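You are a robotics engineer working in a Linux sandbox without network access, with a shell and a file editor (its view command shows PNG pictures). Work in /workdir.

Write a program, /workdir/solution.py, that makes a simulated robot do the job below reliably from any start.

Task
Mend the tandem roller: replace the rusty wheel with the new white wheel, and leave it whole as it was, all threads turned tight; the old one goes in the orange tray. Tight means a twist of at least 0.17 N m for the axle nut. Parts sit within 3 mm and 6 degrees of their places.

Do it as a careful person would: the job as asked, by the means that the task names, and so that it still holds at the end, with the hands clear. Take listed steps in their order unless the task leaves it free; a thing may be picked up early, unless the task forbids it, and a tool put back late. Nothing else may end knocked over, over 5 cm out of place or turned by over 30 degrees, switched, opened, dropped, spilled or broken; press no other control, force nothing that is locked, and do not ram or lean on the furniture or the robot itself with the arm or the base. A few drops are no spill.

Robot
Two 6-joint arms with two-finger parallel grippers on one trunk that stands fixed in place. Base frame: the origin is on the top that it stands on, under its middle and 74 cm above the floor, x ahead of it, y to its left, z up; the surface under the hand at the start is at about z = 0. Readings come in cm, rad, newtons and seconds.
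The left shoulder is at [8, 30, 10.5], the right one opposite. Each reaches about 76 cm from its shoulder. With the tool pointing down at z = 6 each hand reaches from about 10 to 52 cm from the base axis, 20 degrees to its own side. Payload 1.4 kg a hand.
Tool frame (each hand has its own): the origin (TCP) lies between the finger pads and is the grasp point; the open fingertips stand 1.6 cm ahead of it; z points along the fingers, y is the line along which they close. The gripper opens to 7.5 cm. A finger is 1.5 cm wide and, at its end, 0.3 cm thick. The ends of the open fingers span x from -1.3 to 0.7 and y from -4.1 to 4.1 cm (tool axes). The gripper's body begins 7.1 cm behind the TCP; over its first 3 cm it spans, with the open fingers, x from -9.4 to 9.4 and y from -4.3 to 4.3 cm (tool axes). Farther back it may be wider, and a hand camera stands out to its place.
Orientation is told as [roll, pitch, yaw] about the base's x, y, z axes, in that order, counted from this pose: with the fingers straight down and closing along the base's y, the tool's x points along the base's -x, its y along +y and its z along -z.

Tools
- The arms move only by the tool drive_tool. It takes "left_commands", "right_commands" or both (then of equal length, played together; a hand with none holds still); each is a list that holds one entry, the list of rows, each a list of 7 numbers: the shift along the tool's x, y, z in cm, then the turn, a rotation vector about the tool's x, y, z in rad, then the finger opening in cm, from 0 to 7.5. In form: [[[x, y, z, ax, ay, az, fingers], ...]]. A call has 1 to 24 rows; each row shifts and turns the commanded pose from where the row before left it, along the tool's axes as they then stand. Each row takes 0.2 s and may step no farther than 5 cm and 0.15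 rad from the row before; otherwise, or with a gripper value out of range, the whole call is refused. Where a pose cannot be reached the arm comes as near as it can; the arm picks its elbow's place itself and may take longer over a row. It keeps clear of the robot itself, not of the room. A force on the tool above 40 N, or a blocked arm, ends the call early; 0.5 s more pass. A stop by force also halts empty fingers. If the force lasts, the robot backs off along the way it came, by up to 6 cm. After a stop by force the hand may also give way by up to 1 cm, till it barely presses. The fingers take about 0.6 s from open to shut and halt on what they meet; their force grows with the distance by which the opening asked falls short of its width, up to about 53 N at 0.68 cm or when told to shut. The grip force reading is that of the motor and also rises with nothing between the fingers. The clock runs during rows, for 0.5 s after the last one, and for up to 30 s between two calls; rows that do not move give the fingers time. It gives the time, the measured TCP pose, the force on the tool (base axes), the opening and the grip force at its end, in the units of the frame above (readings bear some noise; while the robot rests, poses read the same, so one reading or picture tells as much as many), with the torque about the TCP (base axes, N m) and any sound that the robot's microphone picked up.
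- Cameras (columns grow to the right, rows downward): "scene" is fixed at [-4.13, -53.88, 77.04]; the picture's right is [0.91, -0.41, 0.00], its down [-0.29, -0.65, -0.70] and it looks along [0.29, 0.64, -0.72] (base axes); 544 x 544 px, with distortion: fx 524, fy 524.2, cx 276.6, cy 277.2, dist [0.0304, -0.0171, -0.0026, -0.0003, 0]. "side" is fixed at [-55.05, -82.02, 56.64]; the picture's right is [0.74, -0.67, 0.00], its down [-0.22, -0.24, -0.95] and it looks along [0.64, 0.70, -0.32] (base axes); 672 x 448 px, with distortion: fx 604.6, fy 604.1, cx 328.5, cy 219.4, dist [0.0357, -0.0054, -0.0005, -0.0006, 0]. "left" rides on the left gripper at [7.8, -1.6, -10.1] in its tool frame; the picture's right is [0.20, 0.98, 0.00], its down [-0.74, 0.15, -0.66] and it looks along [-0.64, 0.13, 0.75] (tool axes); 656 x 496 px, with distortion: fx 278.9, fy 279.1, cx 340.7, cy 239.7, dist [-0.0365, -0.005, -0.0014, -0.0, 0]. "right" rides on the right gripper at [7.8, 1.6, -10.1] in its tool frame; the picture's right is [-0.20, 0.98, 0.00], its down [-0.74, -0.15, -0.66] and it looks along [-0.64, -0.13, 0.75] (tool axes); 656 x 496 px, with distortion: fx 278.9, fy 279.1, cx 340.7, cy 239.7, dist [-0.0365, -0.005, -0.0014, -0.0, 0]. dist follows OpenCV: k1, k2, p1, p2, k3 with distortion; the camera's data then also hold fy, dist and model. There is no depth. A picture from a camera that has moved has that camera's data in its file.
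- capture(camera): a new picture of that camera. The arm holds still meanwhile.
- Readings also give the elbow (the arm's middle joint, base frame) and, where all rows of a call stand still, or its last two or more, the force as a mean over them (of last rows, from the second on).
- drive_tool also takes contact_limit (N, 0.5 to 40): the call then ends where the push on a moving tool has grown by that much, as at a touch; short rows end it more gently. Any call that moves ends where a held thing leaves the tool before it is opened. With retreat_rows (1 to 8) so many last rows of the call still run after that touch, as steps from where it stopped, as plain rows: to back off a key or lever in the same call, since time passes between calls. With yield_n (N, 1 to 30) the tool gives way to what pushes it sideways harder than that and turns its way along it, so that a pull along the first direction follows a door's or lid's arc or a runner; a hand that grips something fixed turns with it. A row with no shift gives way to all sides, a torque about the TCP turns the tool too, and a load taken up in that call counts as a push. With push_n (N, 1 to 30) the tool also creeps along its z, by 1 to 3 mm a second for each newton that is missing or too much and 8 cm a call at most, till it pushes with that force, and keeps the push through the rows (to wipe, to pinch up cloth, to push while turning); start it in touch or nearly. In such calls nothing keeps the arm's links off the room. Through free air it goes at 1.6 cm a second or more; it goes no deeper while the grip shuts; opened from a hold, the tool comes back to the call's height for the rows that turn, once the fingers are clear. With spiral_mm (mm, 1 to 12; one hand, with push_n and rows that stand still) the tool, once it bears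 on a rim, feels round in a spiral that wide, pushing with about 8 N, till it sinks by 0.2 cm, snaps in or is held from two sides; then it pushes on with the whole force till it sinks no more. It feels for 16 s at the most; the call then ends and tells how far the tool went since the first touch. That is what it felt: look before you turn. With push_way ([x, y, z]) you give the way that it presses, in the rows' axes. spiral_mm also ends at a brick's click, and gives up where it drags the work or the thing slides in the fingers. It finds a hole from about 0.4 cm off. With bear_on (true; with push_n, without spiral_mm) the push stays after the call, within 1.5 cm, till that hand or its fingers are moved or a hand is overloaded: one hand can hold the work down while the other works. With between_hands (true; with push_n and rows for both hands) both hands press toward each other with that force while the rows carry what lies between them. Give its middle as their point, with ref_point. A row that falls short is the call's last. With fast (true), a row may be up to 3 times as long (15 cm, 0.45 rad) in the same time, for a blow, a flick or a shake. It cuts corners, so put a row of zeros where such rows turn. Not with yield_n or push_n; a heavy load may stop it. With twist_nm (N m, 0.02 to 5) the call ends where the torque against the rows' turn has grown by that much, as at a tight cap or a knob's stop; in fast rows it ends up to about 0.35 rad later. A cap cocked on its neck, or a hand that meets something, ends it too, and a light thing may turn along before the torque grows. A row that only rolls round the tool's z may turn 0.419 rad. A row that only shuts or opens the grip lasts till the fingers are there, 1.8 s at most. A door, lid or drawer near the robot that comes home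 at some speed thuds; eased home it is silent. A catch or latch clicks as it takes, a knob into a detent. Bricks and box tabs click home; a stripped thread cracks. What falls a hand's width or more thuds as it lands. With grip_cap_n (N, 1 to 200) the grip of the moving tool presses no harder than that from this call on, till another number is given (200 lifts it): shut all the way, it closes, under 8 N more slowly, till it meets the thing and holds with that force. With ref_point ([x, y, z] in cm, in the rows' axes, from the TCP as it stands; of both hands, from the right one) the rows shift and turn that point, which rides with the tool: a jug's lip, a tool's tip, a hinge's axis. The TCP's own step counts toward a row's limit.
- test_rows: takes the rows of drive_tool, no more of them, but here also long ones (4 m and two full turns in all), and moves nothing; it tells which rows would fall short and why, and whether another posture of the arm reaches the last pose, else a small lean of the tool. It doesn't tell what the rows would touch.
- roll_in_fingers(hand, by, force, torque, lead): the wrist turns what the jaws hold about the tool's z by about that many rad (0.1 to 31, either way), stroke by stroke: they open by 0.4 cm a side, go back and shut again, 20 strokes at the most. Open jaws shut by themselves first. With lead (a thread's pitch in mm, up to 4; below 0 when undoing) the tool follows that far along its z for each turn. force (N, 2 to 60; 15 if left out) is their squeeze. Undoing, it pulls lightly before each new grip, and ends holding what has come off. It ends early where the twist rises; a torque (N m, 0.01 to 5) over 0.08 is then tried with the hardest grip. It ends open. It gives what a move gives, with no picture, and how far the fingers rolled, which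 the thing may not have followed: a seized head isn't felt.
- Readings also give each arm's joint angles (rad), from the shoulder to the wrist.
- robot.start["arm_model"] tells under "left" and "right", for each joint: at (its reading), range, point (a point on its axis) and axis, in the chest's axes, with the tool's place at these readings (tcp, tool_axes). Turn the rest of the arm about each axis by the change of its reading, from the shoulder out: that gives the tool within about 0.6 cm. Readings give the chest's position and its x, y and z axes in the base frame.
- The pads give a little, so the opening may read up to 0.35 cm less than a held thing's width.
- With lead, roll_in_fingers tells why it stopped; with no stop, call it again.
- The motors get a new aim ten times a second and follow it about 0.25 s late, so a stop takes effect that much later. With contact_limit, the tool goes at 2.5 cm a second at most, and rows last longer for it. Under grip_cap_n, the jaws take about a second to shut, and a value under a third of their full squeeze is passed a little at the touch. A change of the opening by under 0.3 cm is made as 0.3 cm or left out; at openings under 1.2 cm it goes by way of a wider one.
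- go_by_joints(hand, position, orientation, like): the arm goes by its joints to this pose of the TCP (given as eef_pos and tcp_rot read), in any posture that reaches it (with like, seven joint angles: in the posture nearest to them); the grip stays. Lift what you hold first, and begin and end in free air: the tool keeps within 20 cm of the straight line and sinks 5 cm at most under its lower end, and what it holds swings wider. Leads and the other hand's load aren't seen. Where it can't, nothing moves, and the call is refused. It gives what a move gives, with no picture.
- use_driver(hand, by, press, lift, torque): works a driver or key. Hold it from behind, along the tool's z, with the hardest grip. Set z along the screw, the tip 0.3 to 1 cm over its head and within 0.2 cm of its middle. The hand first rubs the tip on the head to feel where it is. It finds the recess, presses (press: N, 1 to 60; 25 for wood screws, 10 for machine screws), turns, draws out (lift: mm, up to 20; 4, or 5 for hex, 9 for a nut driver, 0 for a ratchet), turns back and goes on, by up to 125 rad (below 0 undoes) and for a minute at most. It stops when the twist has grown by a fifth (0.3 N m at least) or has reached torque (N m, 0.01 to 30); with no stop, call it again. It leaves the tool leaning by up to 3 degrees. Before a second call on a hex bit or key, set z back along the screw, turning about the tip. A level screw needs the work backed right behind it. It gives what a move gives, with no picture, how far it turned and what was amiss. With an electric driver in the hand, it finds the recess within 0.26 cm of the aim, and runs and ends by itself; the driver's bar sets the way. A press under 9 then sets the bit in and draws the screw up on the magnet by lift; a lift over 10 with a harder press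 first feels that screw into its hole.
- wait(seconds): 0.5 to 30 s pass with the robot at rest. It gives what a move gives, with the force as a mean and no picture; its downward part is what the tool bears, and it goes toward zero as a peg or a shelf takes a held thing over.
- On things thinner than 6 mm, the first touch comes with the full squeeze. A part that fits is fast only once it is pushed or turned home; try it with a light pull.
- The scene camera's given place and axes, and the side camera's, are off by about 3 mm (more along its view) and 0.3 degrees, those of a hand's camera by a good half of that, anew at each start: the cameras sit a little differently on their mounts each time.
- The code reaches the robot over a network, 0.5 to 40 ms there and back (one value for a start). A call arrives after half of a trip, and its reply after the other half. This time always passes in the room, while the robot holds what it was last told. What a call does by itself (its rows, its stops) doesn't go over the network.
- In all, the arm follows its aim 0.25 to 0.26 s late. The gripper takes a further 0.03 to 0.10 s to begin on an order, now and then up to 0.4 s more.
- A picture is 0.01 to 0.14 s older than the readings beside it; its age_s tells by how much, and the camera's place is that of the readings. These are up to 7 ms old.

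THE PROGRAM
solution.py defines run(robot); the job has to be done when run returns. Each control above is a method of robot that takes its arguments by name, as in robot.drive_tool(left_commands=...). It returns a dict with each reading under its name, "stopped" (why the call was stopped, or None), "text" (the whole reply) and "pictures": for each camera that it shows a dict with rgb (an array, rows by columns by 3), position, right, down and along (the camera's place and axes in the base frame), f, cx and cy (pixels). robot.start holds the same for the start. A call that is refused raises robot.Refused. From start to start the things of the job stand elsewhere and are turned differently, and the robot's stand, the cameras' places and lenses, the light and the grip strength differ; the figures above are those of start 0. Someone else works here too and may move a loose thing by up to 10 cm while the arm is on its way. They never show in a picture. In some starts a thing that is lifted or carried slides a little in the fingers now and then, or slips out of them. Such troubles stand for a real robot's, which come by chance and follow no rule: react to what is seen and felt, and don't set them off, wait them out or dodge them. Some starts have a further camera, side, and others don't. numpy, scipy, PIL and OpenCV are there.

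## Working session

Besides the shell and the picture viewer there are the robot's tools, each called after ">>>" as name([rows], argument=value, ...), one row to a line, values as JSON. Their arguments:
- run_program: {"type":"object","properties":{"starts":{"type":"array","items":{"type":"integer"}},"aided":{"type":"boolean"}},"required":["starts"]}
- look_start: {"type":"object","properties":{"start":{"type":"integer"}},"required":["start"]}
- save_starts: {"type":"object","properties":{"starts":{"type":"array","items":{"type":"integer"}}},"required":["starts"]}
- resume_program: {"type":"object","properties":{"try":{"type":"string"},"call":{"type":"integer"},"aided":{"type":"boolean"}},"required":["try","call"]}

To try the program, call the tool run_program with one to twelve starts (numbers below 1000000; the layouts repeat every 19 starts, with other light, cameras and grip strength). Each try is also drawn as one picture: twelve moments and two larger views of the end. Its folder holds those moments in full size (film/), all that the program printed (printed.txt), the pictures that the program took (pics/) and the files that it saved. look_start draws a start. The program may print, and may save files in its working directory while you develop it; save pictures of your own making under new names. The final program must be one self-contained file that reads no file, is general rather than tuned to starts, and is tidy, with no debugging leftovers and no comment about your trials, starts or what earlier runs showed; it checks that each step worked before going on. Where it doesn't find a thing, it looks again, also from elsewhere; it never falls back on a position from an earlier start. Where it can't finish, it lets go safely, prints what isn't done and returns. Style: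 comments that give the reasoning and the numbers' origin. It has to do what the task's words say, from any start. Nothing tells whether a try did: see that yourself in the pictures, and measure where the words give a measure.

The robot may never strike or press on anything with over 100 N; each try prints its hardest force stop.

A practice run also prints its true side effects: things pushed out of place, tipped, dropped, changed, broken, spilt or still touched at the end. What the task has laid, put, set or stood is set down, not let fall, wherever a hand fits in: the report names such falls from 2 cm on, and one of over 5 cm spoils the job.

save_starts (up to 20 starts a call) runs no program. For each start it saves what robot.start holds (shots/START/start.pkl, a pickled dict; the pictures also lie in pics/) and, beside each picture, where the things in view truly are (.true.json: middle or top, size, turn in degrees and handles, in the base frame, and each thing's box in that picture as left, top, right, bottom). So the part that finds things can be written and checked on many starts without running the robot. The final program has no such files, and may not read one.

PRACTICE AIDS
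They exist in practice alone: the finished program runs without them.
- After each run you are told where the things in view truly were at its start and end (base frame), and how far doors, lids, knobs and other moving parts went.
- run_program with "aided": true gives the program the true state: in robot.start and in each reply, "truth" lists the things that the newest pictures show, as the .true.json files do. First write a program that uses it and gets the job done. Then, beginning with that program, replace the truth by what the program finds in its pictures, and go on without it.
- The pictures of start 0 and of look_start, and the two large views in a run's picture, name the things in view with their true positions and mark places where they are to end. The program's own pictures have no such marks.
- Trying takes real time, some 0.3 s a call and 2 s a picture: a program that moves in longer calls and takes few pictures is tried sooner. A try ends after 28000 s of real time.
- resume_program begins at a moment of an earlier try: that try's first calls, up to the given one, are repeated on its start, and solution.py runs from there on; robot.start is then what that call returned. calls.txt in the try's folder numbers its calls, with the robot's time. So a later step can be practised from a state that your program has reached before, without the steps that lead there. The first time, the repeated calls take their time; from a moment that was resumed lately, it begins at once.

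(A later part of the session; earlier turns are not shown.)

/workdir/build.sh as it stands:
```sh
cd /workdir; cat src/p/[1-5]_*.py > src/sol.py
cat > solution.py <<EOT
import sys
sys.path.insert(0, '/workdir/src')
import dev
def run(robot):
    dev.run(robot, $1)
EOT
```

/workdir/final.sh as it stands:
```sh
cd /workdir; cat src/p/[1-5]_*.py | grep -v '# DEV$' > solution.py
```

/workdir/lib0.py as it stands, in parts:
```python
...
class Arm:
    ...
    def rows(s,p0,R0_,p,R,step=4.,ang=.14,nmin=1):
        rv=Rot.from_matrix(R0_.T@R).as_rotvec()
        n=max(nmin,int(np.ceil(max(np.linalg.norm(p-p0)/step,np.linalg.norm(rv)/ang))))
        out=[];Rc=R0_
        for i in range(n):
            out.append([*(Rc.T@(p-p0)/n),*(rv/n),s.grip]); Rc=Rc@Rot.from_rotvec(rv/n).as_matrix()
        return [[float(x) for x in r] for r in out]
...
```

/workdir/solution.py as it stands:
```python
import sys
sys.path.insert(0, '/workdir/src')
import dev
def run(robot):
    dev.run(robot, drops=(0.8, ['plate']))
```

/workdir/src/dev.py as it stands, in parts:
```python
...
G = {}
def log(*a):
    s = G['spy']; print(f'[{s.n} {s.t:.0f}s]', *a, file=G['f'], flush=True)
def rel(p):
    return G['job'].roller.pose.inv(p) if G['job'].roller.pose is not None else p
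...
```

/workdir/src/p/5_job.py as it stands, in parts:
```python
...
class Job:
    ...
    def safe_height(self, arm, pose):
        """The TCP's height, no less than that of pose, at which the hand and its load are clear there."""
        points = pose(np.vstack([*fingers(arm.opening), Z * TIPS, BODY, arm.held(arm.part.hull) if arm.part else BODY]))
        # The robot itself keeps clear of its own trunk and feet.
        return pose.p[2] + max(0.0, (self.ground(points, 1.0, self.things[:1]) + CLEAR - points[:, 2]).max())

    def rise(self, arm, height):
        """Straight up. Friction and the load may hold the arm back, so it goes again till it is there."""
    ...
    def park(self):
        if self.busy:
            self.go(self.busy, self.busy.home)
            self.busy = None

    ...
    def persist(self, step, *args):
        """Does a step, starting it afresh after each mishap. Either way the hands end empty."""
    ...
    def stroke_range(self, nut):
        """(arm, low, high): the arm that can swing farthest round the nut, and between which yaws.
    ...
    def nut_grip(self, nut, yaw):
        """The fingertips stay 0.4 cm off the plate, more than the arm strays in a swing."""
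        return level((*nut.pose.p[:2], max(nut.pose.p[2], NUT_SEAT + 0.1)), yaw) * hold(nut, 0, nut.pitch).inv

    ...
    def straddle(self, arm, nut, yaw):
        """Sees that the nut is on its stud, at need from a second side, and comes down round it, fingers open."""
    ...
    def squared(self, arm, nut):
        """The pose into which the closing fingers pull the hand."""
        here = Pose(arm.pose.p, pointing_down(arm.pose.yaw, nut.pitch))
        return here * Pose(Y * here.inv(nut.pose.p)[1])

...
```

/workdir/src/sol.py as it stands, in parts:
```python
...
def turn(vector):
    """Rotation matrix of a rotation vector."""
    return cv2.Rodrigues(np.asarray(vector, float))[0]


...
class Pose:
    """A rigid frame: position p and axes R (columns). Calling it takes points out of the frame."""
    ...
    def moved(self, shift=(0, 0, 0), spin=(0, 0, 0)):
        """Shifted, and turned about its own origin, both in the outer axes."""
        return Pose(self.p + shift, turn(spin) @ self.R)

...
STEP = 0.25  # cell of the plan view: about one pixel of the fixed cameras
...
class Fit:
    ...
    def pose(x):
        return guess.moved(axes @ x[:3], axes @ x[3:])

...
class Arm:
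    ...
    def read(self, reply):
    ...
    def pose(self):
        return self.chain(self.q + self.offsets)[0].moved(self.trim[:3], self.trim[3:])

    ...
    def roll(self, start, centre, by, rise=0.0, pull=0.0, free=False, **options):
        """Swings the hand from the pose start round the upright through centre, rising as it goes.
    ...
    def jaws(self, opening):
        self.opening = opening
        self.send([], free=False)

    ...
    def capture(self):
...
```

```bash
cd /workdir && (N=8 python tmp/reg.py 0 plate 9 'runs/034_start*/v*_left.pkl' 'runs/034_start*/v*_right.pkl' & N=8 python tmp/reg.py 2 plate 2 'runs/03[456]_start*/v*_left.pkl' 'runs/03[456]_start*/v*_right.pkl'; wait); sh final.sh; python -c "import ast;ast.parse(open('solution.py').read())"; grep -c . solution.py; grep -n "DEV\|\.last\b\|\.dbg\|\.score\|gauged" solution.py; python -m pyflakes solution.py 2>&1 | head
```

```text
[(('side plate', 'WRONG'), 1), (('side plate', 'ok'), 4)] 8s
034_start210/v0168_right.pkl side plate WRONG true [-18.3  -0.6   0.8] tilt 0 got [-18.54   6.89   0.22] 0 share 0.68
[(('side plate', 'none'), 1), (('side plate', 'ok'), 3)] 27s
036_start222/v0195_left.pkl side plate none true [ 1.2 16.5  2.5] tilt 12  share 0.68
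1399
python3.13: No module named pyflakes
```

>>> run_program(starts=[300,301,302,303,304,305,306,307,308,309,310,311])

```text
start 300: the program ran to its end; ended at 662 s after 340 calls; force stops 0; side effects: none; picture: runs/037_start300/film.png
truly, at the start (base frame, cm): white wheel middle [32.8, 4.6, 2.4], turned -90.0 degrees; white wheel middle [25.5, -7.5, 0.8], turned -108.0 degrees; side plate middle [33.5, 1.0, 4.1], turned -90.0 degrees; axle nut middle [32.8, 4.6, 4.2], turned -90.0 degrees; axle nut middle [32.8, -2.6, 4.2], turned -90.0 degrees; rusty wheel middle [32.8, -2.6, 2.4], turned -90.0 degrees; orange tray top [32.8, -22.5, 0.4], turned -90.0 degrees; orange tray middle [32.8, -22.5, 1.5], turned -90.0 degrees; plate gasket middle [35.8, -43.5, 2.0], turned 0.0 degrees; parts board middle [33.8, -46.5, 0.9], turned -90.0 degrees; plate nut middle [22.0, -40.7, 1.5], turned -90.0 degrees; backplate middle [35.8, -50.7, 2.1], turned 0.0 degrees; leaflet middle [54.8, 9.5, 13.3], turned -89.0 degrees; plate nut middle [22.0, -46.3, 1.5], turned -90.0 degrees; door offcut middle [37.8, -69.0, 3.2], turned -90.0 degrees; leaflet middle [58.9, -69.0, 13.3], turned -90.0 degrees
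truly, at the end (base frame, cm): white wheel middle [32.8, 4.6, 2.4], turned -90.0 degrees; white wheel middle [32.8, -2.6, 2.4], turned -48.0 degrees; side plate middle [33.5, 0.9, 4.1], turned -90.0 degrees; axle nut middle [32.8, 4.6, 4.2], turned -35.0 degrees; axle nut middle [32.8, -2.6, 4.2], turned 78.0 degrees; rusty wheel middle [32.8, -22.6, 1.2], turned -136.0 degrees; orange tray top [32.8, -22.5, 0.4], turned -90.0 degrees; orange tray middle [32.8, -22.5, 1.5], turned -90.0 degrees; plate gasket middle [35.8, -43.5, 2.0], turned 0.0 degrees; parts board middle [33.8, -46.5, 0.9], turned -90.0 degrees; plate nut middle [22.0, -40.7, 1.5], turned -90.0 degrees; backplate middle [35.8, -50.7, 2.1], turned 0.0 degrees; leaflet middle [54.8, 9.5, 13.3], turned -89.0 degrees; plate nut middle [22.0, -46.3, 1.5], turned -90.0 degrees; door offcut middle [37.8, -69.0, 3.2], turned -90.0 degrees; leaflet middle [58.9, -69.0, 13.3], turned -90.0 degrees
The roller is mended.

start 301: the program ran to its end; ended at 682 s after 351 calls; force stops 0; side effects: none; picture: runs/037_start301/film.png
truly, at the start (base frame, cm): white wheel middle [27.8, 4.6, 2.4], turned -90.0 degrees; white wheel middle [11.0, 7.1, 0.8], turned -127.0 degrees; side plate middle [28.5, 1.0, 4.1], turned -90.0 degrees; axle nut middle [27.8, 4.6, 4.2], turned -90.0 degrees; axle nut middle [27.8, -2.6, 4.2], turned -90.0 degrees; rusty wheel middle [27.8, -2.6, 2.4], turned -90.0 degrees; orange tray top [27.8, -22.5, 0.4], turned -90.0 degrees; orange tray middle [27.8, -22.5, 1.5], turned -90.0 degrees; plate gasket middle [30.8, -43.5, 2.0], turned 0.0 degrees; parts board middle [28.8, -46.5, 0.9], turned -90.0 degrees; backplate middle [30.8, -50.7, 2.1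], turned 0.0 degrees; plate nut middle [17.0, -40.7, 1.5], turned -90.0 degrees; plate nut middle [17.0, -46.3, 1.5], turned -90.0 degrees; leaflet middle [51.0, 0.0, 13.3], turned -91.0 degrees; thumb turn middle [17.0, -52.1, 1.9], turned -90.0 degrees; door offcut middle [32.8, -69.0, 3.2], turned -90.0 degrees
truly, at the end (base frame, cm): white wheel middle [27.8, 4.6, 2.4], turned -90.0 degrees; white wheel middle [27.8, -2.6, 2.4], turned -157.0 degrees; side plate middle [28.4, 1.0, 4.1], turned -90.0 degrees; axle nut middle [27.8, 4.6, 4.2], turned -26.0 degrees; axle nut middle [27.8, -2.6, 4.2], turned -53.0 degrees; rusty wheel middle [27.8, -22.7, 1.2], turned -136.0 degrees; orange tray top [27.8, -22.5, 0.4], turned -90.0 degrees; orange tray middle [27.8, -22.5, 1.5], turned -90.0 degrees; plate gasket middle [30.8, -43.5, 2.0], turned 0.0 degrees; parts board middle [28.8, -46.5, 0.9], turned -90.0 degrees; backplate middle [30.8, -50.7, 2.1], turned 0.0 degrees; plate nut middle [17.0, -40.7, 1.5], turned -90.0 degrees; plate nut middle [17.0, -46.3, 1.5], turned -90.0 degrees; leaflet middle [51.0, 0.0, 13.3], turned -91.0 degrees; thumb turn middle [17.0, -52.1, 1.9], turned -90.0 degrees; door offcut middle [32.8, -69.0, 3.2], turned -90.0 degrees
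The roller is mended.

start 302: the program ran to its end; ended at 668 s after 346 calls; force stops 0; side effects: none; picture: runs/037_start302/film.png
truly, at the start (base frame, cm): white wheel middle [37.8, 9.6, 2.4], turned -90.0 degrees; white wheel middle [21.5, 18.6, 0.8], turned 46.0 degrees; side plate middle [38.5, 6.0, 4.1], turned -90.0 degrees; axle nut middle [37.8, 9.6, 4.2], turned -90.0 degrees; axle nut middle [37.8, 2.4, 4.2], turned -90.0 degrees; rusty wheel middle [37.8, 2.4, 2.4], turned -90.0 degrees; orange tray top [37.8, -17.5, 0.4], turned -90.0 degrees; plate gasket middle [40.8, -38.5, 2.0], turned 0.0 degrees; orange tray middle [37.8, -17.5, 1.5], turned -90.0 degrees; parts board middle [38.8, -41.5, 0.9], turned -90.0 degrees; plate nut middle [27.0, -35.7, 1.5], turned -90.0 degrees; backplate middle [40.8, -45.7, 2.1], turned 0.0 degrees; plate nut middle [27.0, -41.3, 1.5], turned -90.0 degrees; thumb turn middle [27.0, -47.1, 1.9], turned -90.0 degrees; leaflet middle [62.1, 10.3, 13.3], turned -94.0 degrees; door offcut middle [42.8, -64.0, 3.2], turned -90.0 degrees
truly, at the end (base frame, cm): white wheel middle [37.8, 9.6, 2.4], turned -90.0 degrees; white wheel middle [37.8, 2.4, 2.4], turned 131.0 degrees; side plate middle [38.5, 5.9, 4.1], turned -90.0 degrees; axle nut middle [37.8, 9.6, 4.2], turned -38.0 degrees; axle nut middle [37.8, 2.4, 4.2], turned -49.0 degrees; rusty wheel middle [37.8, -17.6, 1.2], turned -15.0 degrees; orange tray top [37.8, -17.5, 0.4], turned -90.0 degrees; plate gasket middle [40.8, -38.5, 2.0], turned 0.0 degrees; orange tray middle [37.8, -17.5, 1.5], turned -90.0 degrees; parts board middle [38.8, -41.5, 0.9], turned -90.0 degrees; plate nut middle [27.0, -35.7, 1.5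], turned -90.0 degrees; backplate middle [40.8, -45.7, 2.1], turned 0.0 degrees; plate nut middle [27.0, -41.3, 1.5], turned -90.0 degrees; thumb turn middle [27.0, -47.1, 1.9], turned -90.0 degrees; leaflet middle [62.1, 10.3, 13.3], turned -94.0 degrees; door offcut middle [42.8, -64.0, 3.2], turned -90.0 degrees
The roller is mended.

start 303: the program ran to its end; ended at 642 s after 309 calls; force stops 0; side effects: none; picture: runs/037_start303/film.png
truly, at the start (base frame, cm): white wheel middle [27.8, 9.6, 2.4], turned -90.0 degrees; white wheel middle [16.4, 13.4, 0.8], turned -51.0 degrees; side plate middle [28.5, 6.0, 4.1], turned -90.0 degrees; axle nut middle [27.8, 9.6, 4.2], turned -90.0 degrees; axle nut middle [27.8, 2.4, 4.2], turned -90.0 degrees; rusty wheel middle [27.8, 2.4, 2.4], turned -90.0 degrees; orange tray top [27.8, -17.5, 0.4], turned -90.0 degrees; plate gasket middle [30.8, -38.5, 2.0], turned 0.0 degrees; parts board middle [28.8, -41.5, 0.9], turned -90.0 degrees; orange tray middle [27.8, -17.5, 1.5], turned -90.0 degrees; backplate middle [30.8, -45.7, 2.1], turned 0.0 degrees; leaflet middle [48.9, 16.1, 13.3], turned -75.0 degrees; plate nut middle [17.0, -35.7, 1.5], turned -90.0 degrees; thumb turn middle [17.0, -47.1, 1.9], turned -90.0 degrees; door offcut middle [32.8, -64.0, 3.2], turned -90.0 degrees; leaflet middle [53.9, -64.0, 13.3], turned -90.0 degrees
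truly, at the end (base frame, cm): white wheel middle [27.8, 9.6, 2.4], turned -90.0 degrees; white wheel middle [27.8, 2.4, 2.4], turned -82.0 degrees; side plate middle [28.6, 6.0, 4.1], turned -90.0 degrees; axle nut middle [27.8, 9.6, 4.2], turned 8.0 degrees; axle nut middle [27.8, 2.4, 4.2], turned 33.0 degrees; rusty wheel middle [27.6, -17.7, 1.2], turned -120.0 degrees; orange tray top [27.8, -17.5, 0.4], turned -90.0 degrees; plate gasket middle [30.8, -38.5, 2.0], turned 0.0 degrees; parts board middle [28.8, -41.5, 0.9], turned -90.0 degrees; orange tray middle [27.8, -17.5, 1.5], turned -90.0 degrees; backplate middle [30.8, -45.7, 2.1], turned 0.0 degrees; leaflet middle [48.9, 16.1, 13.3], turned -75.0 degrees; plate nut middle [17.0, -35.7, 1.5], turned -90.0 degrees; thumb turn middle [17.0, -47.1, 1.9], turned -90.0 degrees; door offcut middle [32.8, -64.0, 3.2], turned -90.0 degrees; leaflet middle [53.9, -64.0, 13.3], turned -90.0 degrees
The roller is mended.

start 304: the program ran to its end; ended at 669 s after 339 calls; force stops 0; side effects: none; picture: runs/037_start304/film.png
truly, at the start (base frame, cm): white wheel middle [32.8, 4.6, 2.4], turned -90.0 degrees; white wheel middle [18.0, 23.2, 0.8], turned -49.0 degrees; side plate middle [33.5, 1.0, 4.1], turned -90.0 degrees; axle nut middle [32.8, 4.6, 4.2], turned -90.0 degrees; axle nut middle [32.8, -2.6, 4.2], turned -90.0 degrees; rusty wheel middle [32.8, -2.6, 2.4], turned -90.0 degrees; orange tray top [32.8, -22.5, 0.4], turned -90.0 degrees; orange tray middle [32.8, -22.5, 1.5], turned -90.0 degrees; plate gasket middle [35.8, -43.5, 2.0], turned 0.0 degrees; parts board middle [33.8, -46.5, 0.9], turned -90.0 degrees; plate nut middle [22.0, -40.7, 1.5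], turned -90.0 degrees; backplate middle [35.8, -50.7, 2.1], turned 0.0 degrees; plate nut middle [22.0, -46.3, 1.5], turned -90.0 degrees; thumb turn middle [22.0, -52.1, 1.9], turned -90.0 degrees; leaflet middle [59.7, 1.9, 13.3], turned -90.0 degrees; door offcut middle [37.8, -69.0, 3.2], turned -90.0 degrees
truly, at the end (base frame, cm): white wheel middle [32.8, 4.6, 2.4], turned -90.0 degrees; white wheel middle [32.8, -2.6, 2.4], turned -18.0 degrees; side plate middle [33.4, 1.1, 4.1], turned -90.0 degrees; axle nut middle [32.8, 4.6, 4.2], turned -39.0 degrees; axle nut middle [32.8, -2.6, 4.2], turned -42.0 degrees; rusty wheel middle [32.9, -22.5, 1.2], turned -135.0 degrees; orange tray top [32.8, -22.5, 0.4], turned -90.0 degrees; orange tray middle [32.8, -22.5, 1.5], turned -90.0 degrees; plate gasket middle [35.8, -43.5, 2.0], turned 0.0 degrees; parts board middle [33.8, -46.5, 0.9], turned -90.0 degrees; backplate middle [35.8, -50.7, 2.1], turned 0.0 degrees; plate nut middle [22.0, -40.7, 1.5], turned -90.0 degrees; plate nut middle [22.0, -46.3, 1.5], turned -90.0 degrees; thumb turn middle [22.0, -52.1, 1.9], turned -90.0 degrees; leaflet middle [59.7, 1.9, 13.3], turned -90.0 degrees; door offcut middle [37.8, -69.0, 3.2], turned -90.0 degrees
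The roller is mended.

start 305: the program ran to its end; ended at 678 s after 367 calls; force stops 0; side effects: none; picture: runs/037_start305/film.png
truly, at the start (base frame, cm): white wheel middle [37.8, 9.6, 2.4], turned -90.0 degrees; white wheel middle [26.7, 9.3, 0.8], turned -147.0 degrees; side plate middle [38.5, 6.0, 4.1], turned -90.0 degrees; axle nut middle [37.8, 9.6, 4.2], turned -90.0 degrees; axle nut middle [37.8, 2.4, 4.2], turned -90.0 degrees; rusty wheel middle [37.8, 2.4, 2.4], turned -90.0 degrees; orange tray top [37.8, -17.5, 0.4], turned -90.0 degrees; plate gasket middle [40.8, -38.5, 2.0], turned 0.0 degrees; orange tray middle [37.8, -17.5, 1.5], turned -90.0 degrees; parts board middle [38.8, -41.5, 0.9], turned -90.0 degrees; plate nut middle [27.0, -35.7, 1.5], turned -90.0 degrees; backplate middle [40.8, -45.7, 2.1], turned 0.0 degrees; plate nut middle [27.0, -41.3, 1.5], turned -90.0 degrees; thumb turn middle [27.0, -47.1, 1.9], turned -90.0 degrees; leaflet middle [61.5, -1.4, 13.3], turned -91.0 degrees; door offcut middle [42.8, -64.0, 3.2], turned -90.0 degrees
truly, at the end (base frame, cm): white wheel middle [37.8, 9.6, 2.4], turned -90.0 degrees; white wheel middle [37.9, 2.4, 2.4], turned 64.0 degrees; side plate middle [38.4, 6.0, 4.1], turned -90.0 degrees; axle nut middle [37.8, 9.6, 4.2], turned -104.0 degrees; axle nut middle [37.8, 2.4, 4.2], turned 4.0 degrees; rusty wheel middle [37.7, -17.6, 1.2], turned -15.0 degrees; orange tray top [37.8, -17.5, 0.4], turned -90.0 degrees; plate gasket middle [40.8, -38.5, 2.0], turned 0.0 degrees; parts board middle [38.8, -41.5, 0.9], turned -90.0 degrees; orange tray middle [37.8, -17.5, 1.5], turned -90.0 degrees; plate nut middle [27.0, -35.7, 1.5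], turned -90.0 degrees; backplate middle [40.8, -45.7, 2.1], turned 0.0 degrees; plate nut middle [27.0, -41.3, 1.5], turned -90.0 degrees; thumb turn middle [27.0, -47.1, 1.9], turned -90.0 degrees; leaflet middle [61.5, -1.4, 13.3], turned -91.0 degrees; door offcut middle [42.8, -64.0, 3.2], turned -90.0 degrees
Trouble: the fingers met something on their way down.
The roller is mended.

start 306: the simulator could not run this start; take another

start 307: the program ran to its end; ended at 682 s after 348 calls; force stops 0; side effects: none; picture: runs/037_start307/film.png
truly, at the start (base frame, cm): white wheel middle [32.8, 4.6, 2.4], turned -90.0 degrees; white wheel middle [13.1, 2.0, 0.8], turned 92.0 degrees; side plate middle [33.5, 1.0, 4.1], turned -90.0 degrees; axle nut middle [32.8, 4.6, 4.2], turned -90.0 degrees; axle nut middle [32.8, -2.6, 4.2], turned -90.0 degrees; rusty wheel middle [32.8, -2.6, 2.4], turned -90.0 degrees; orange tray top [32.8, -22.5, 0.4], turned -90.0 degrees; orange tray middle [32.8, -22.5, 1.5], turned -90.0 degrees; plate gasket middle [35.8, -43.5, 2.0], turned 0.0 degrees; parts board middle [33.8, -46.5, 0.9], turned -90.0 degrees; plate nut middle [22.0, -40.7, 1.5], turned -90.0 degrees; backplate middle [35.8, -50.7, 2.1], turned 0.0 degrees; leaflet middle [54.3, 7.4, 13.3], turned -85.0 degrees; plate nut middle [22.0, -46.3, 1.5], turned -90.0 degrees; thumb turn middle [22.0, -52.1, 1.9], turned -90.0 degrees; door offcut middle [37.8, -69.0, 3.2], turned -90.0 degrees
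truly, at the end (base frame, cm): white wheel middle [32.8, 4.6, 2.4], turned -90.0 degrees; white wheel middle [32.8, -2.6, 2.4], turned -44.0 degrees; side plate middle [33.6, 0.9, 4.1], turned -90.0 degrees; axle nut middle [32.8, 4.6, 4.2], turned -35.0 degrees; axle nut middle [32.8, -2.6, 4.2], turned 37.0 degrees; rusty wheel middle [32.6, -22.6, 1.2], turned -15.0 degrees; orange tray top [32.8, -22.5, 0.4], turned -90.0 degrees; orange tray middle [32.8, -22.5, 1.5], turned -90.0 degrees; plate gasket middle [35.8, -43.5, 2.0], turned 0.0 degrees; parts board middle [33.8, -46.5, 0.9], turned -90.0 degrees; backplate middle [35.8, -50.7, 2.1], turned 0.0 degrees; plate nut middle [22.0, -40.7, 1.5], turned -90.0 degrees; leaflet middle [54.3, 7.4, 13.3], turned -85.0 degrees; plate nut middle [22.0, -46.3, 1.5], turned -90.0 degrees; thumb turn middle [22.0, -52.1, 1.9], turned -90.0 degrees; door offcut middle [37.8, -69.0, 3.2], turned -90.0 degrees
The roller is mended.

start 308: the program ran to its end; ended at 634 s after 316 calls; force stops 0; side effects: none; picture: runs/037_start308/film.png
truly, at the start (base frame, cm): white wheel middle [32.8, 14.6, 2.4], turned -90.0 degrees; white wheel middle [42.8, 15.4, 0.8], turned -155.0 degrees; side plate middle [33.5, 11.0, 4.1], turned -90.0 degrees; axle nut middle [32.8, 14.6, 4.2], turned -90.0 degrees; axle nut middle [32.8, 7.4, 4.2], turned -90.0 degrees; rusty wheel middle [32.8, 7.4, 2.4], turned -90.0 degrees; orange tray top [32.8, -12.5, 0.4], turned -90.0 degrees; plate gasket middle [35.8, -33.5, 2.0], turned 0.0 degrees; parts board middle [33.8, -36.5, 0.9], turned -90.0 degrees; backplate middle [35.8, -40.7, 2.1], turned 0.0 degrees; plate nut middle [22.0, -30.7, 1.5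], turned -90.0 degrees; leaflet middle [59.3, 19.6, 13.3], turned -91.0 degrees; orange tray middle [32.8, -12.5, 1.5], turned -90.0 degrees; plate nut middle [22.0, -36.3, 1.5], turned -90.0 degrees; thumb turn middle [22.0, -42.1, 1.9], turned -90.0 degrees; door offcut middle [37.8, -59.0, 3.2], turned -90.0 degrees
truly, at the end (base frame, cm): white wheel middle [32.8, 14.6, 2.4], turned -90.0 degrees; white wheel middle [32.8, 7.4, 2.4], turned 160.0 degrees; side plate middle [33.6, 10.9, 4.1], turned -90.0 degrees; axle nut middle [32.8, 14.6, 4.2], turned -51.0 degrees; axle nut middle [32.8, 7.4, 4.2], turned 3.0 degrees; rusty wheel middle [32.7, -12.6, 1.2], turned 1.0 degrees; orange tray top [32.8, -12.5, 0.4], turned -90.0 degrees; plate gasket middle [35.8, -33.5, 2.0], turned 0.0 degrees; parts board middle [33.8, -36.5, 0.9], turned -90.0 degrees; backplate middle [35.8, -40.7, 2.1], turned 0.0 degrees; plate nut middle [22.0, -30.7, 1.5], turned -90.0 degrees; orange tray middle [32.8, -12.5, 1.5], turned -90.0 degrees; plate nut middle [22.0, -36.3, 1.5], turned -90.0 degrees; leaflet middle [59.3, 19.6, 13.3], turned -91.0 degrees; thumb turn middle [22.0, -42.1, 1.9], turned -90.0 degrees; door offcut middle [37.8, -59.0, 3.2], turned -90.0 degrees
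The roller is mended.

start 309: the program ran to its end; ended at 700 s after 356 calls; force stops 0; side effects: none; picture: runs/037_start309/film.png
truly, at the start (base frame, cm): white wheel middle [27.8, 4.6, 2.4], turned -90.0 degrees; white wheel middle [35.9, 10.5, 0.8], turned 82.0 degrees; side plate middle [28.5, 1.0, 4.1], turned -90.0 degrees; axle nut middle [27.8, 4.6, 4.2], turned -90.0 degrees; axle nut middle [27.8, -2.6, 4.2], turned -90.0 degrees; rusty wheel middle [27.8, -2.6, 2.4], turned -90.0 degrees; orange tray top [27.8, -22.5, 0.4], turned -90.0 degrees; orange tray middle [27.8, -22.5, 1.5], turned -90.0 degrees; plate gasket middle [30.8, -43.5, 2.0], turned 0.0 degrees; parts board middle [28.8, -46.5, 0.9], turned -90.0 degrees; backplate middle [30.8, -50.7, 2.1], turned 0.0 degrees; plate nut middle [17.0, -40.7, 1.5], turned -90.0 degrees; leaflet middle [53.2, 2.9, 13.3], turned -89.0 degrees; plate nut middle [17.0, -46.3, 1.5], turned -90.0 degrees; thumb turn middle [17.0, -52.1, 1.9], turned -90.0 degrees; door offcut middle [32.8, -69.0, 3.2], turned -90.0 degrees
truly, at the end (base frame, cm): white wheel middle [27.8, 4.6, 2.4], turned -90.0 degrees; white wheel middle [27.8, -2.6, 2.4], turned 13.0 degrees; side plate middle [28.5, 1.0, 4.1], turned -90.0 degrees; axle nut middle [27.8, 4.6, 4.2], turned -3.0 degrees; axle nut middle [27.8, -2.6, 4.2], turned -53.0 degrees; rusty wheel middle [27.8, -22.5, 1.2], turned -135.0 degrees; orange tray top [27.8, -22.5, 0.4], turned -90.0 degrees; orange tray middle [27.8, -22.5, 1.5], turned -90.0 degrees; plate gasket middle [30.8, -43.5, 2.0], turned 0.0 degrees; parts board middle [28.8, -46.5, 0.9], turned -90.0 degrees; backplate middle [30.8, -50.7, 2.1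], turned 0.0 degrees; plate nut middle [17.0, -40.7, 1.5], turned -90.0 degrees; leaflet middle [53.2, 2.9, 13.3], turned -89.0 degrees; plate nut middle [17.0, -46.3, 1.5], turned -90.0 degrees; thumb turn middle [17.0, -52.1, 1.9], turned -90.0 degrees; door offcut middle [32.8, -69.0, 3.2], turned -90.0 degrees
The roller is mended.

start 310: the program ran to its end; ended at 667 s after 342 calls; force stops 0; side effects: none; picture: runs/037_start310/film.png
truly, at the start (base frame, cm): white wheel middle [32.8, 4.6, 2.4], turned -90.0 degrees; white wheel middle [21.1, 6.3, 0.8], turned -80.0 degrees; side plate middle [33.5, 1.0, 4.1], turned -90.0 degrees; axle nut middle [32.8, 4.6, 4.2], turned -90.0 degrees; axle nut middle [32.8, -2.6, 4.2], turned -90.0 degrees; rusty wheel middle [32.8, -2.6, 2.4], turned -90.0 degrees; orange tray top [32.8, -22.5, 0.4], turned -90.0 degrees; orange tray middle [32.8, -22.5, 1.5], turned -90.0 degrees; plate gasket middle [35.8, -43.5, 2.0], turned 0.0 degrees; leaflet middle [53.8, 11.7, 13.3], turned -77.0 degrees; parts board middle [33.8, -46.5, 0.9], turned -90.0 degrees; backplate middle [35.8, -50.7, 2.1], turned 0.0 degrees; door offcut middle [37.8, -69.0, 3.2], turned -90.0 degrees; leaflet middle [58.9, -69.0, 13.3], turned -90.0 degrees
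truly, at the end (base frame, cm): white wheel middle [32.8, 4.6, 2.4], turned -90.0 degrees; white wheel middle [32.8, -2.6, 2.4], turned -80.0 degrees; side plate middle [33.5, 1.0, 4.1], turned -90.0 degrees; axle nut middle [32.8, 4.6, 4.2], turned -41.0 degrees; axle nut middle [32.8, -2.6, 4.2], turned 48.0 degrees; rusty wheel middle [32.6, -22.5, 1.2], turned -150.0 degrees; orange tray top [32.8, -22.5, 0.4], turned -90.0 degrees; orange tray middle [32.8, -22.5, 1.5], turned -90.0 degrees; plate gasket middle [35.8, -43.5, 2.0], turned 0.0 degrees; leaflet middle [53.8, 11.7, 13.3], turned -77.0 degrees; parts board middle [33.8, -46.5, 0.9], turned -90.0 degrees; backplate middle [35.8, -50.7, 2.1], turned 0.0 degrees; plate nut middle [22.0, -46.3, 1.5], turned -90.0 degrees; door offcut middle [37.8, -69.0, 3.2], turned -90.0 degrees; leaflet middle [58.9, -69.0, 13.3], turned -90.0 degrees
The roller is mended.

start 311: the program ran to its end; ended at 717 s after 376 calls; force stops 0; side effects: none; picture: runs/037_start311/film.png
truly, at the start (base frame, cm): white wheel middle [37.8, 4.6, 2.4], turned -90.0 degrees; white wheel middle [26.6, -4.2, 0.8], turned -7.0 degrees; side plate middle [38.5, 1.0, 4.1], turned -90.0 degrees; axle nut middle [37.8, 4.6, 4.2], turned -90.0 degrees; axle nut middle [37.8, -2.6, 4.2], turned -90.0 degrees; rusty wheel middle [37.8, -2.6, 2.4], turned -90.0 degrees; orange tray top [37.8, -22.5, 0.4], turned -90.0 degrees; orange tray middle [37.8, -22.5, 1.5], turned -90.0 degrees; plate gasket middle [40.8, -43.5, 2.0], turned 0.0 degrees; plate nut middle [27.0, -40.7, 1.5], turned -90.0 degrees; parts board middle [38.8, -46.5, 0.9], turned -90.0 degrees; backplate middle [40.8, -50.7, 2.1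], turned 0.0 degrees; plate nut middle [27.0, -46.3, 1.5], turned -90.0 degrees; thumb turn middle [27.0, -52.1, 1.9], turned -90.0 degrees; leaflet middle [60.5, -7.4, 13.3], turned -94.0 degrees; door offcut middle [42.8, -69.0, 3.2], turned -90.0 degrees
truly, at the end (base frame, cm): white wheel middle [37.8, 4.6, 2.4], turned -90.0 degrees; white wheel middle [37.8, -2.6, 2.4], turned 69.0 degrees; side plate middle [38.4, 1.0, 4.1], turned -90.0 degrees; axle nut middle [37.8, 4.6, 4.2], turned 10.0 degrees; axle nut middle [37.8, -2.6, 4.2], turned 130.0 degrees; rusty wheel middle [37.6, -22.7, 1.2], turned -12.0 degrees; orange tray top [37.8, -22.5, 0.4], turned -90.0 degrees; orange tray middle [37.8, -22.5, 1.5], turned -90.0 degrees; plate gasket middle [40.8, -43.5, 2.0], turned 0.0 degrees; plate nut middle [27.0, -40.7, 1.5], turned -90.0 degrees; parts board middle [38.8, -46.5, 0.9], turned -90.0 degrees; backplate middle [40.8, -50.7, 2.1], turned 0.0 degrees; plate nut middle [27.0, -46.3, 1.5], turned -90.0 degrees; thumb turn middle [27.0, -52.1, 1.9], turned -90.0 degrees; leaflet middle [60.5, -7.4, 13.3], turned -94.0 degrees; door offcut middle [42.8, -69.0, 3.2], turned -90.0 degrees
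The roller is mended.
```

View /workdir/runs/037_start305/film.png

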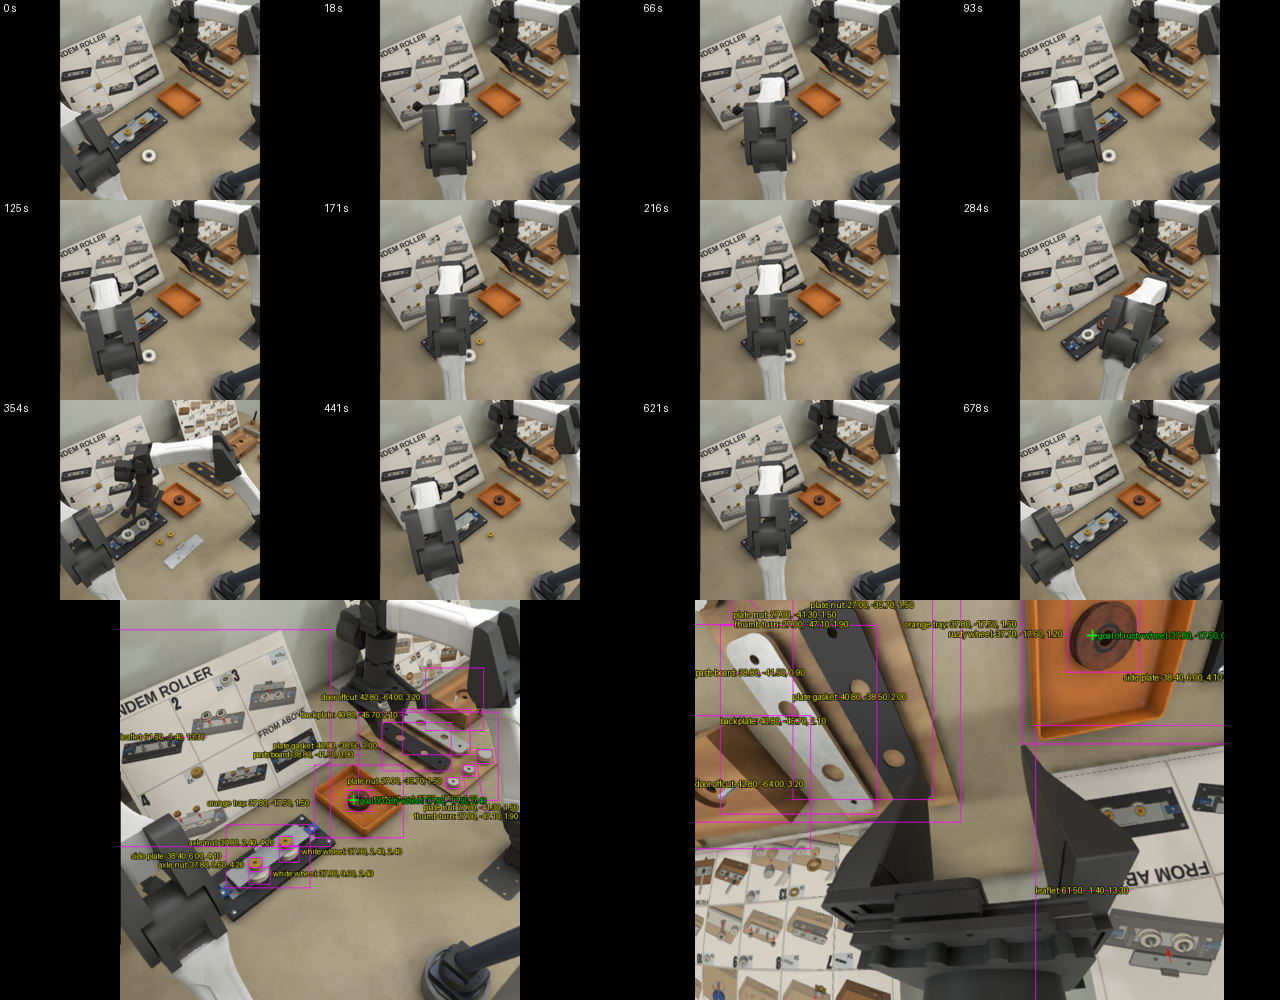

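```bash
cd /workdir && cp solution.py tmp/solution_037.py && ls runs/037_start305 runs/037_start306 2>&1 | head -20; tail -12 runs/037_start305/calls.txt | cut -c1-200; cat runs/037_start305/printed.txt; cat src/exp.py | head -30; ls runs/036_start214/state*; tail -3 runs/036_start214/calls.txt
```

```text
ls: cannot access 'runs/037_start306': No such file or directory
runs/037_start305:
calls.txt
film
film.png
pics
printed.txt
solution.py
356 664.8 s go_by_joints
357 666.8 s drive_tool
358 667.6 s drive_tool
359 668.4 s drive_tool
360 668.4 s capture
361 669.4 s drive_tool
362 670.3 s drive_tool
363 671.3 s drive_tool
364 672.2 s drive_tool
365 673.4 s drive_tool
366 674.7 s drive_tool
367 678.5 s drive_tool
Trouble: the fingers met something on their way down.
The roller is mended.
from sol import *
import dev, pickle, traceback
def load(job, f):
    r = pickle.load(open('/workdir/runs/' + f, 'rb')); old = pickle.loads(r['job'])
    spy = job.robot; job.__dict__.update(old.__dict__); job.robot = spy
    for a in job.arms: a.robot = spy
    dev.G['O'] = r['O']
def feed(self, arm, target, method, err):
    part, stir = arm.part, 0.0
    holes = np.outer((-1, 1) if part is self.plate else (0,), Y * STUD_Y)
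    entry = target.moved(Z * (STUD_TOP + 0.3 - target.p[2]) + err)
    arm.travel(entry * arm.held.inv, 0.5)
    arm.settle(entry * arm.held.inv, arm.held.p, (0.09, 0.15, 0.015, 0.1), 3)
    self.measure(arm); bias = np.zeros(3); stirs = 0
    for k in range(9):
        left = part.pose(holes)[:, 2].max() - target.p[2]
        off = (part.pose.p - target.p) * (1, 1, 0)
        if left < 0.1 and np.linalg.norm(off) < 0.2: return f'ok stirs {stirs}'
        stirs += bool(stir)
        if stir and method == 'builtin':
            r = self.robot.drive_tool(**{arm.side + '_commands': [[[0.] * 6 + [arm.opening]] * 2]}, push_n=8, spiral_mm=4)
            dev.log('builtin', r['stopped'], [l for l in r['text'].split('\n') if 'spiral' in l or 'felt' in l or 'sank' in l]); arm.read(r); arm.anchor()
        else:
            bias = np.clip(bias - off, -0.6, 0.6) if stir and method == 'bias' else bias * 0
            goal = target.moved(bias + err * (k == 0) + Z * max(left - (0.4 if stir else 0.7), -0.3)) * arm.held.inv
            spiral = [goal.moved(stir * s * turn(Z * s * 5 * np.pi) @ X) for s in np.linspace(1, 0, 20)]
            arm.follow(arm.between(arm.pose, goal, 0.25) + spiral * bool(stir), free=False)
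        self.measure(arm)
        sunk = left - (part.pose(holes)[:, 2].max() - target.p[2])
        stir = 0.0 if sunk > (0.3 if k else 0.45) else min(stir + 0.3, 0.6)
runs/036_start214/state0.pkl
runs/036_start214/state1.pkl
runs/036_start214/state10.pkl
runs/036_start214/state2.pkl
runs/036_start214/state3.pkl
runs/036_start214/state4.pkl
runs/036_start214/state5.pkl
runs/036_start214/state6.pkl
runs/036_start214/state7.pkl
runs/036_start214/state8.pkl
runs/036_start214/state9.pkl
341 693.1 s drive_tool
342 694.2 s drive_tool
343 698.2 s drive_tool
```

```bash
cd /workdir && cat >> src/dev.py <<'E'
def probe(job, nut, way, tag):
    """torque (beyond the open hand's friction) against the nut's true turn"""
    arm, low, high = job.stroke_range(nut); job.straddle(arm, nut, (low + high) / 2)
    arm.roll(job.nut_grip(nut, arm.pose.yaw), nut.pose.p, way * 0.2, free=True); friction = arm.torque
    start = job.squared(arm, nut); arm.jaws(nut.width - 1); rows = []
    def yaw():
        G['spy'].capture(camera=arm.side)
        c = [t for t in G['spy'].truth if t['name'] == 'axle nut' and abs(t['centre'][1] - G['O'][1] - rel(nut.pose.p)[1]) < 1]
        return c[0]['yaw'] if c else np.nan
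    y0 = yaw()
    for step in range(22):
        arm.roll(Pose(nut.pose.p, turn(way * Z * 0.015 * step)) * start.moved(-nut.pose.p), nut.pose.p, way * 0.015)
        rows.append((round(-way * (arm.torque - friction), 2), round((yaw() - y0 + 180) % 360 - 180)))
        if abs(rows[-1][1]) > (7 if way > 0 else 3): break
    log('PROBE', tag, 'way', way, 'friction', friction, rows)
    arm.jaws(nut.width + nut.play); job.rise(arm, job.safe_height(arm, arm.pose))
def probed(job):
    steps = job.steps()
    for i, step in enumerate(steps):
        G['step'] = i; log('=== STEP', i, step[0])
        if i == 2: probe(job, job.nuts[1], 1, 'delivered'); probe(job, job.nuts[0], -1, 'delivered')
        job.persist(*step[1:])
    probe(job, job.nuts[1], 1, 'mine'); probe(job, job.nuts[0], -1, 'mine'); job.park(); sol.print('done')
E
sh build.sh "only=dev.probed"; cat solution.py
```

```text
import sys
sys.path.insert(0, '/workdir/src')
import dev
def run(robot):
    dev.run(robot, only=dev.probed)
```

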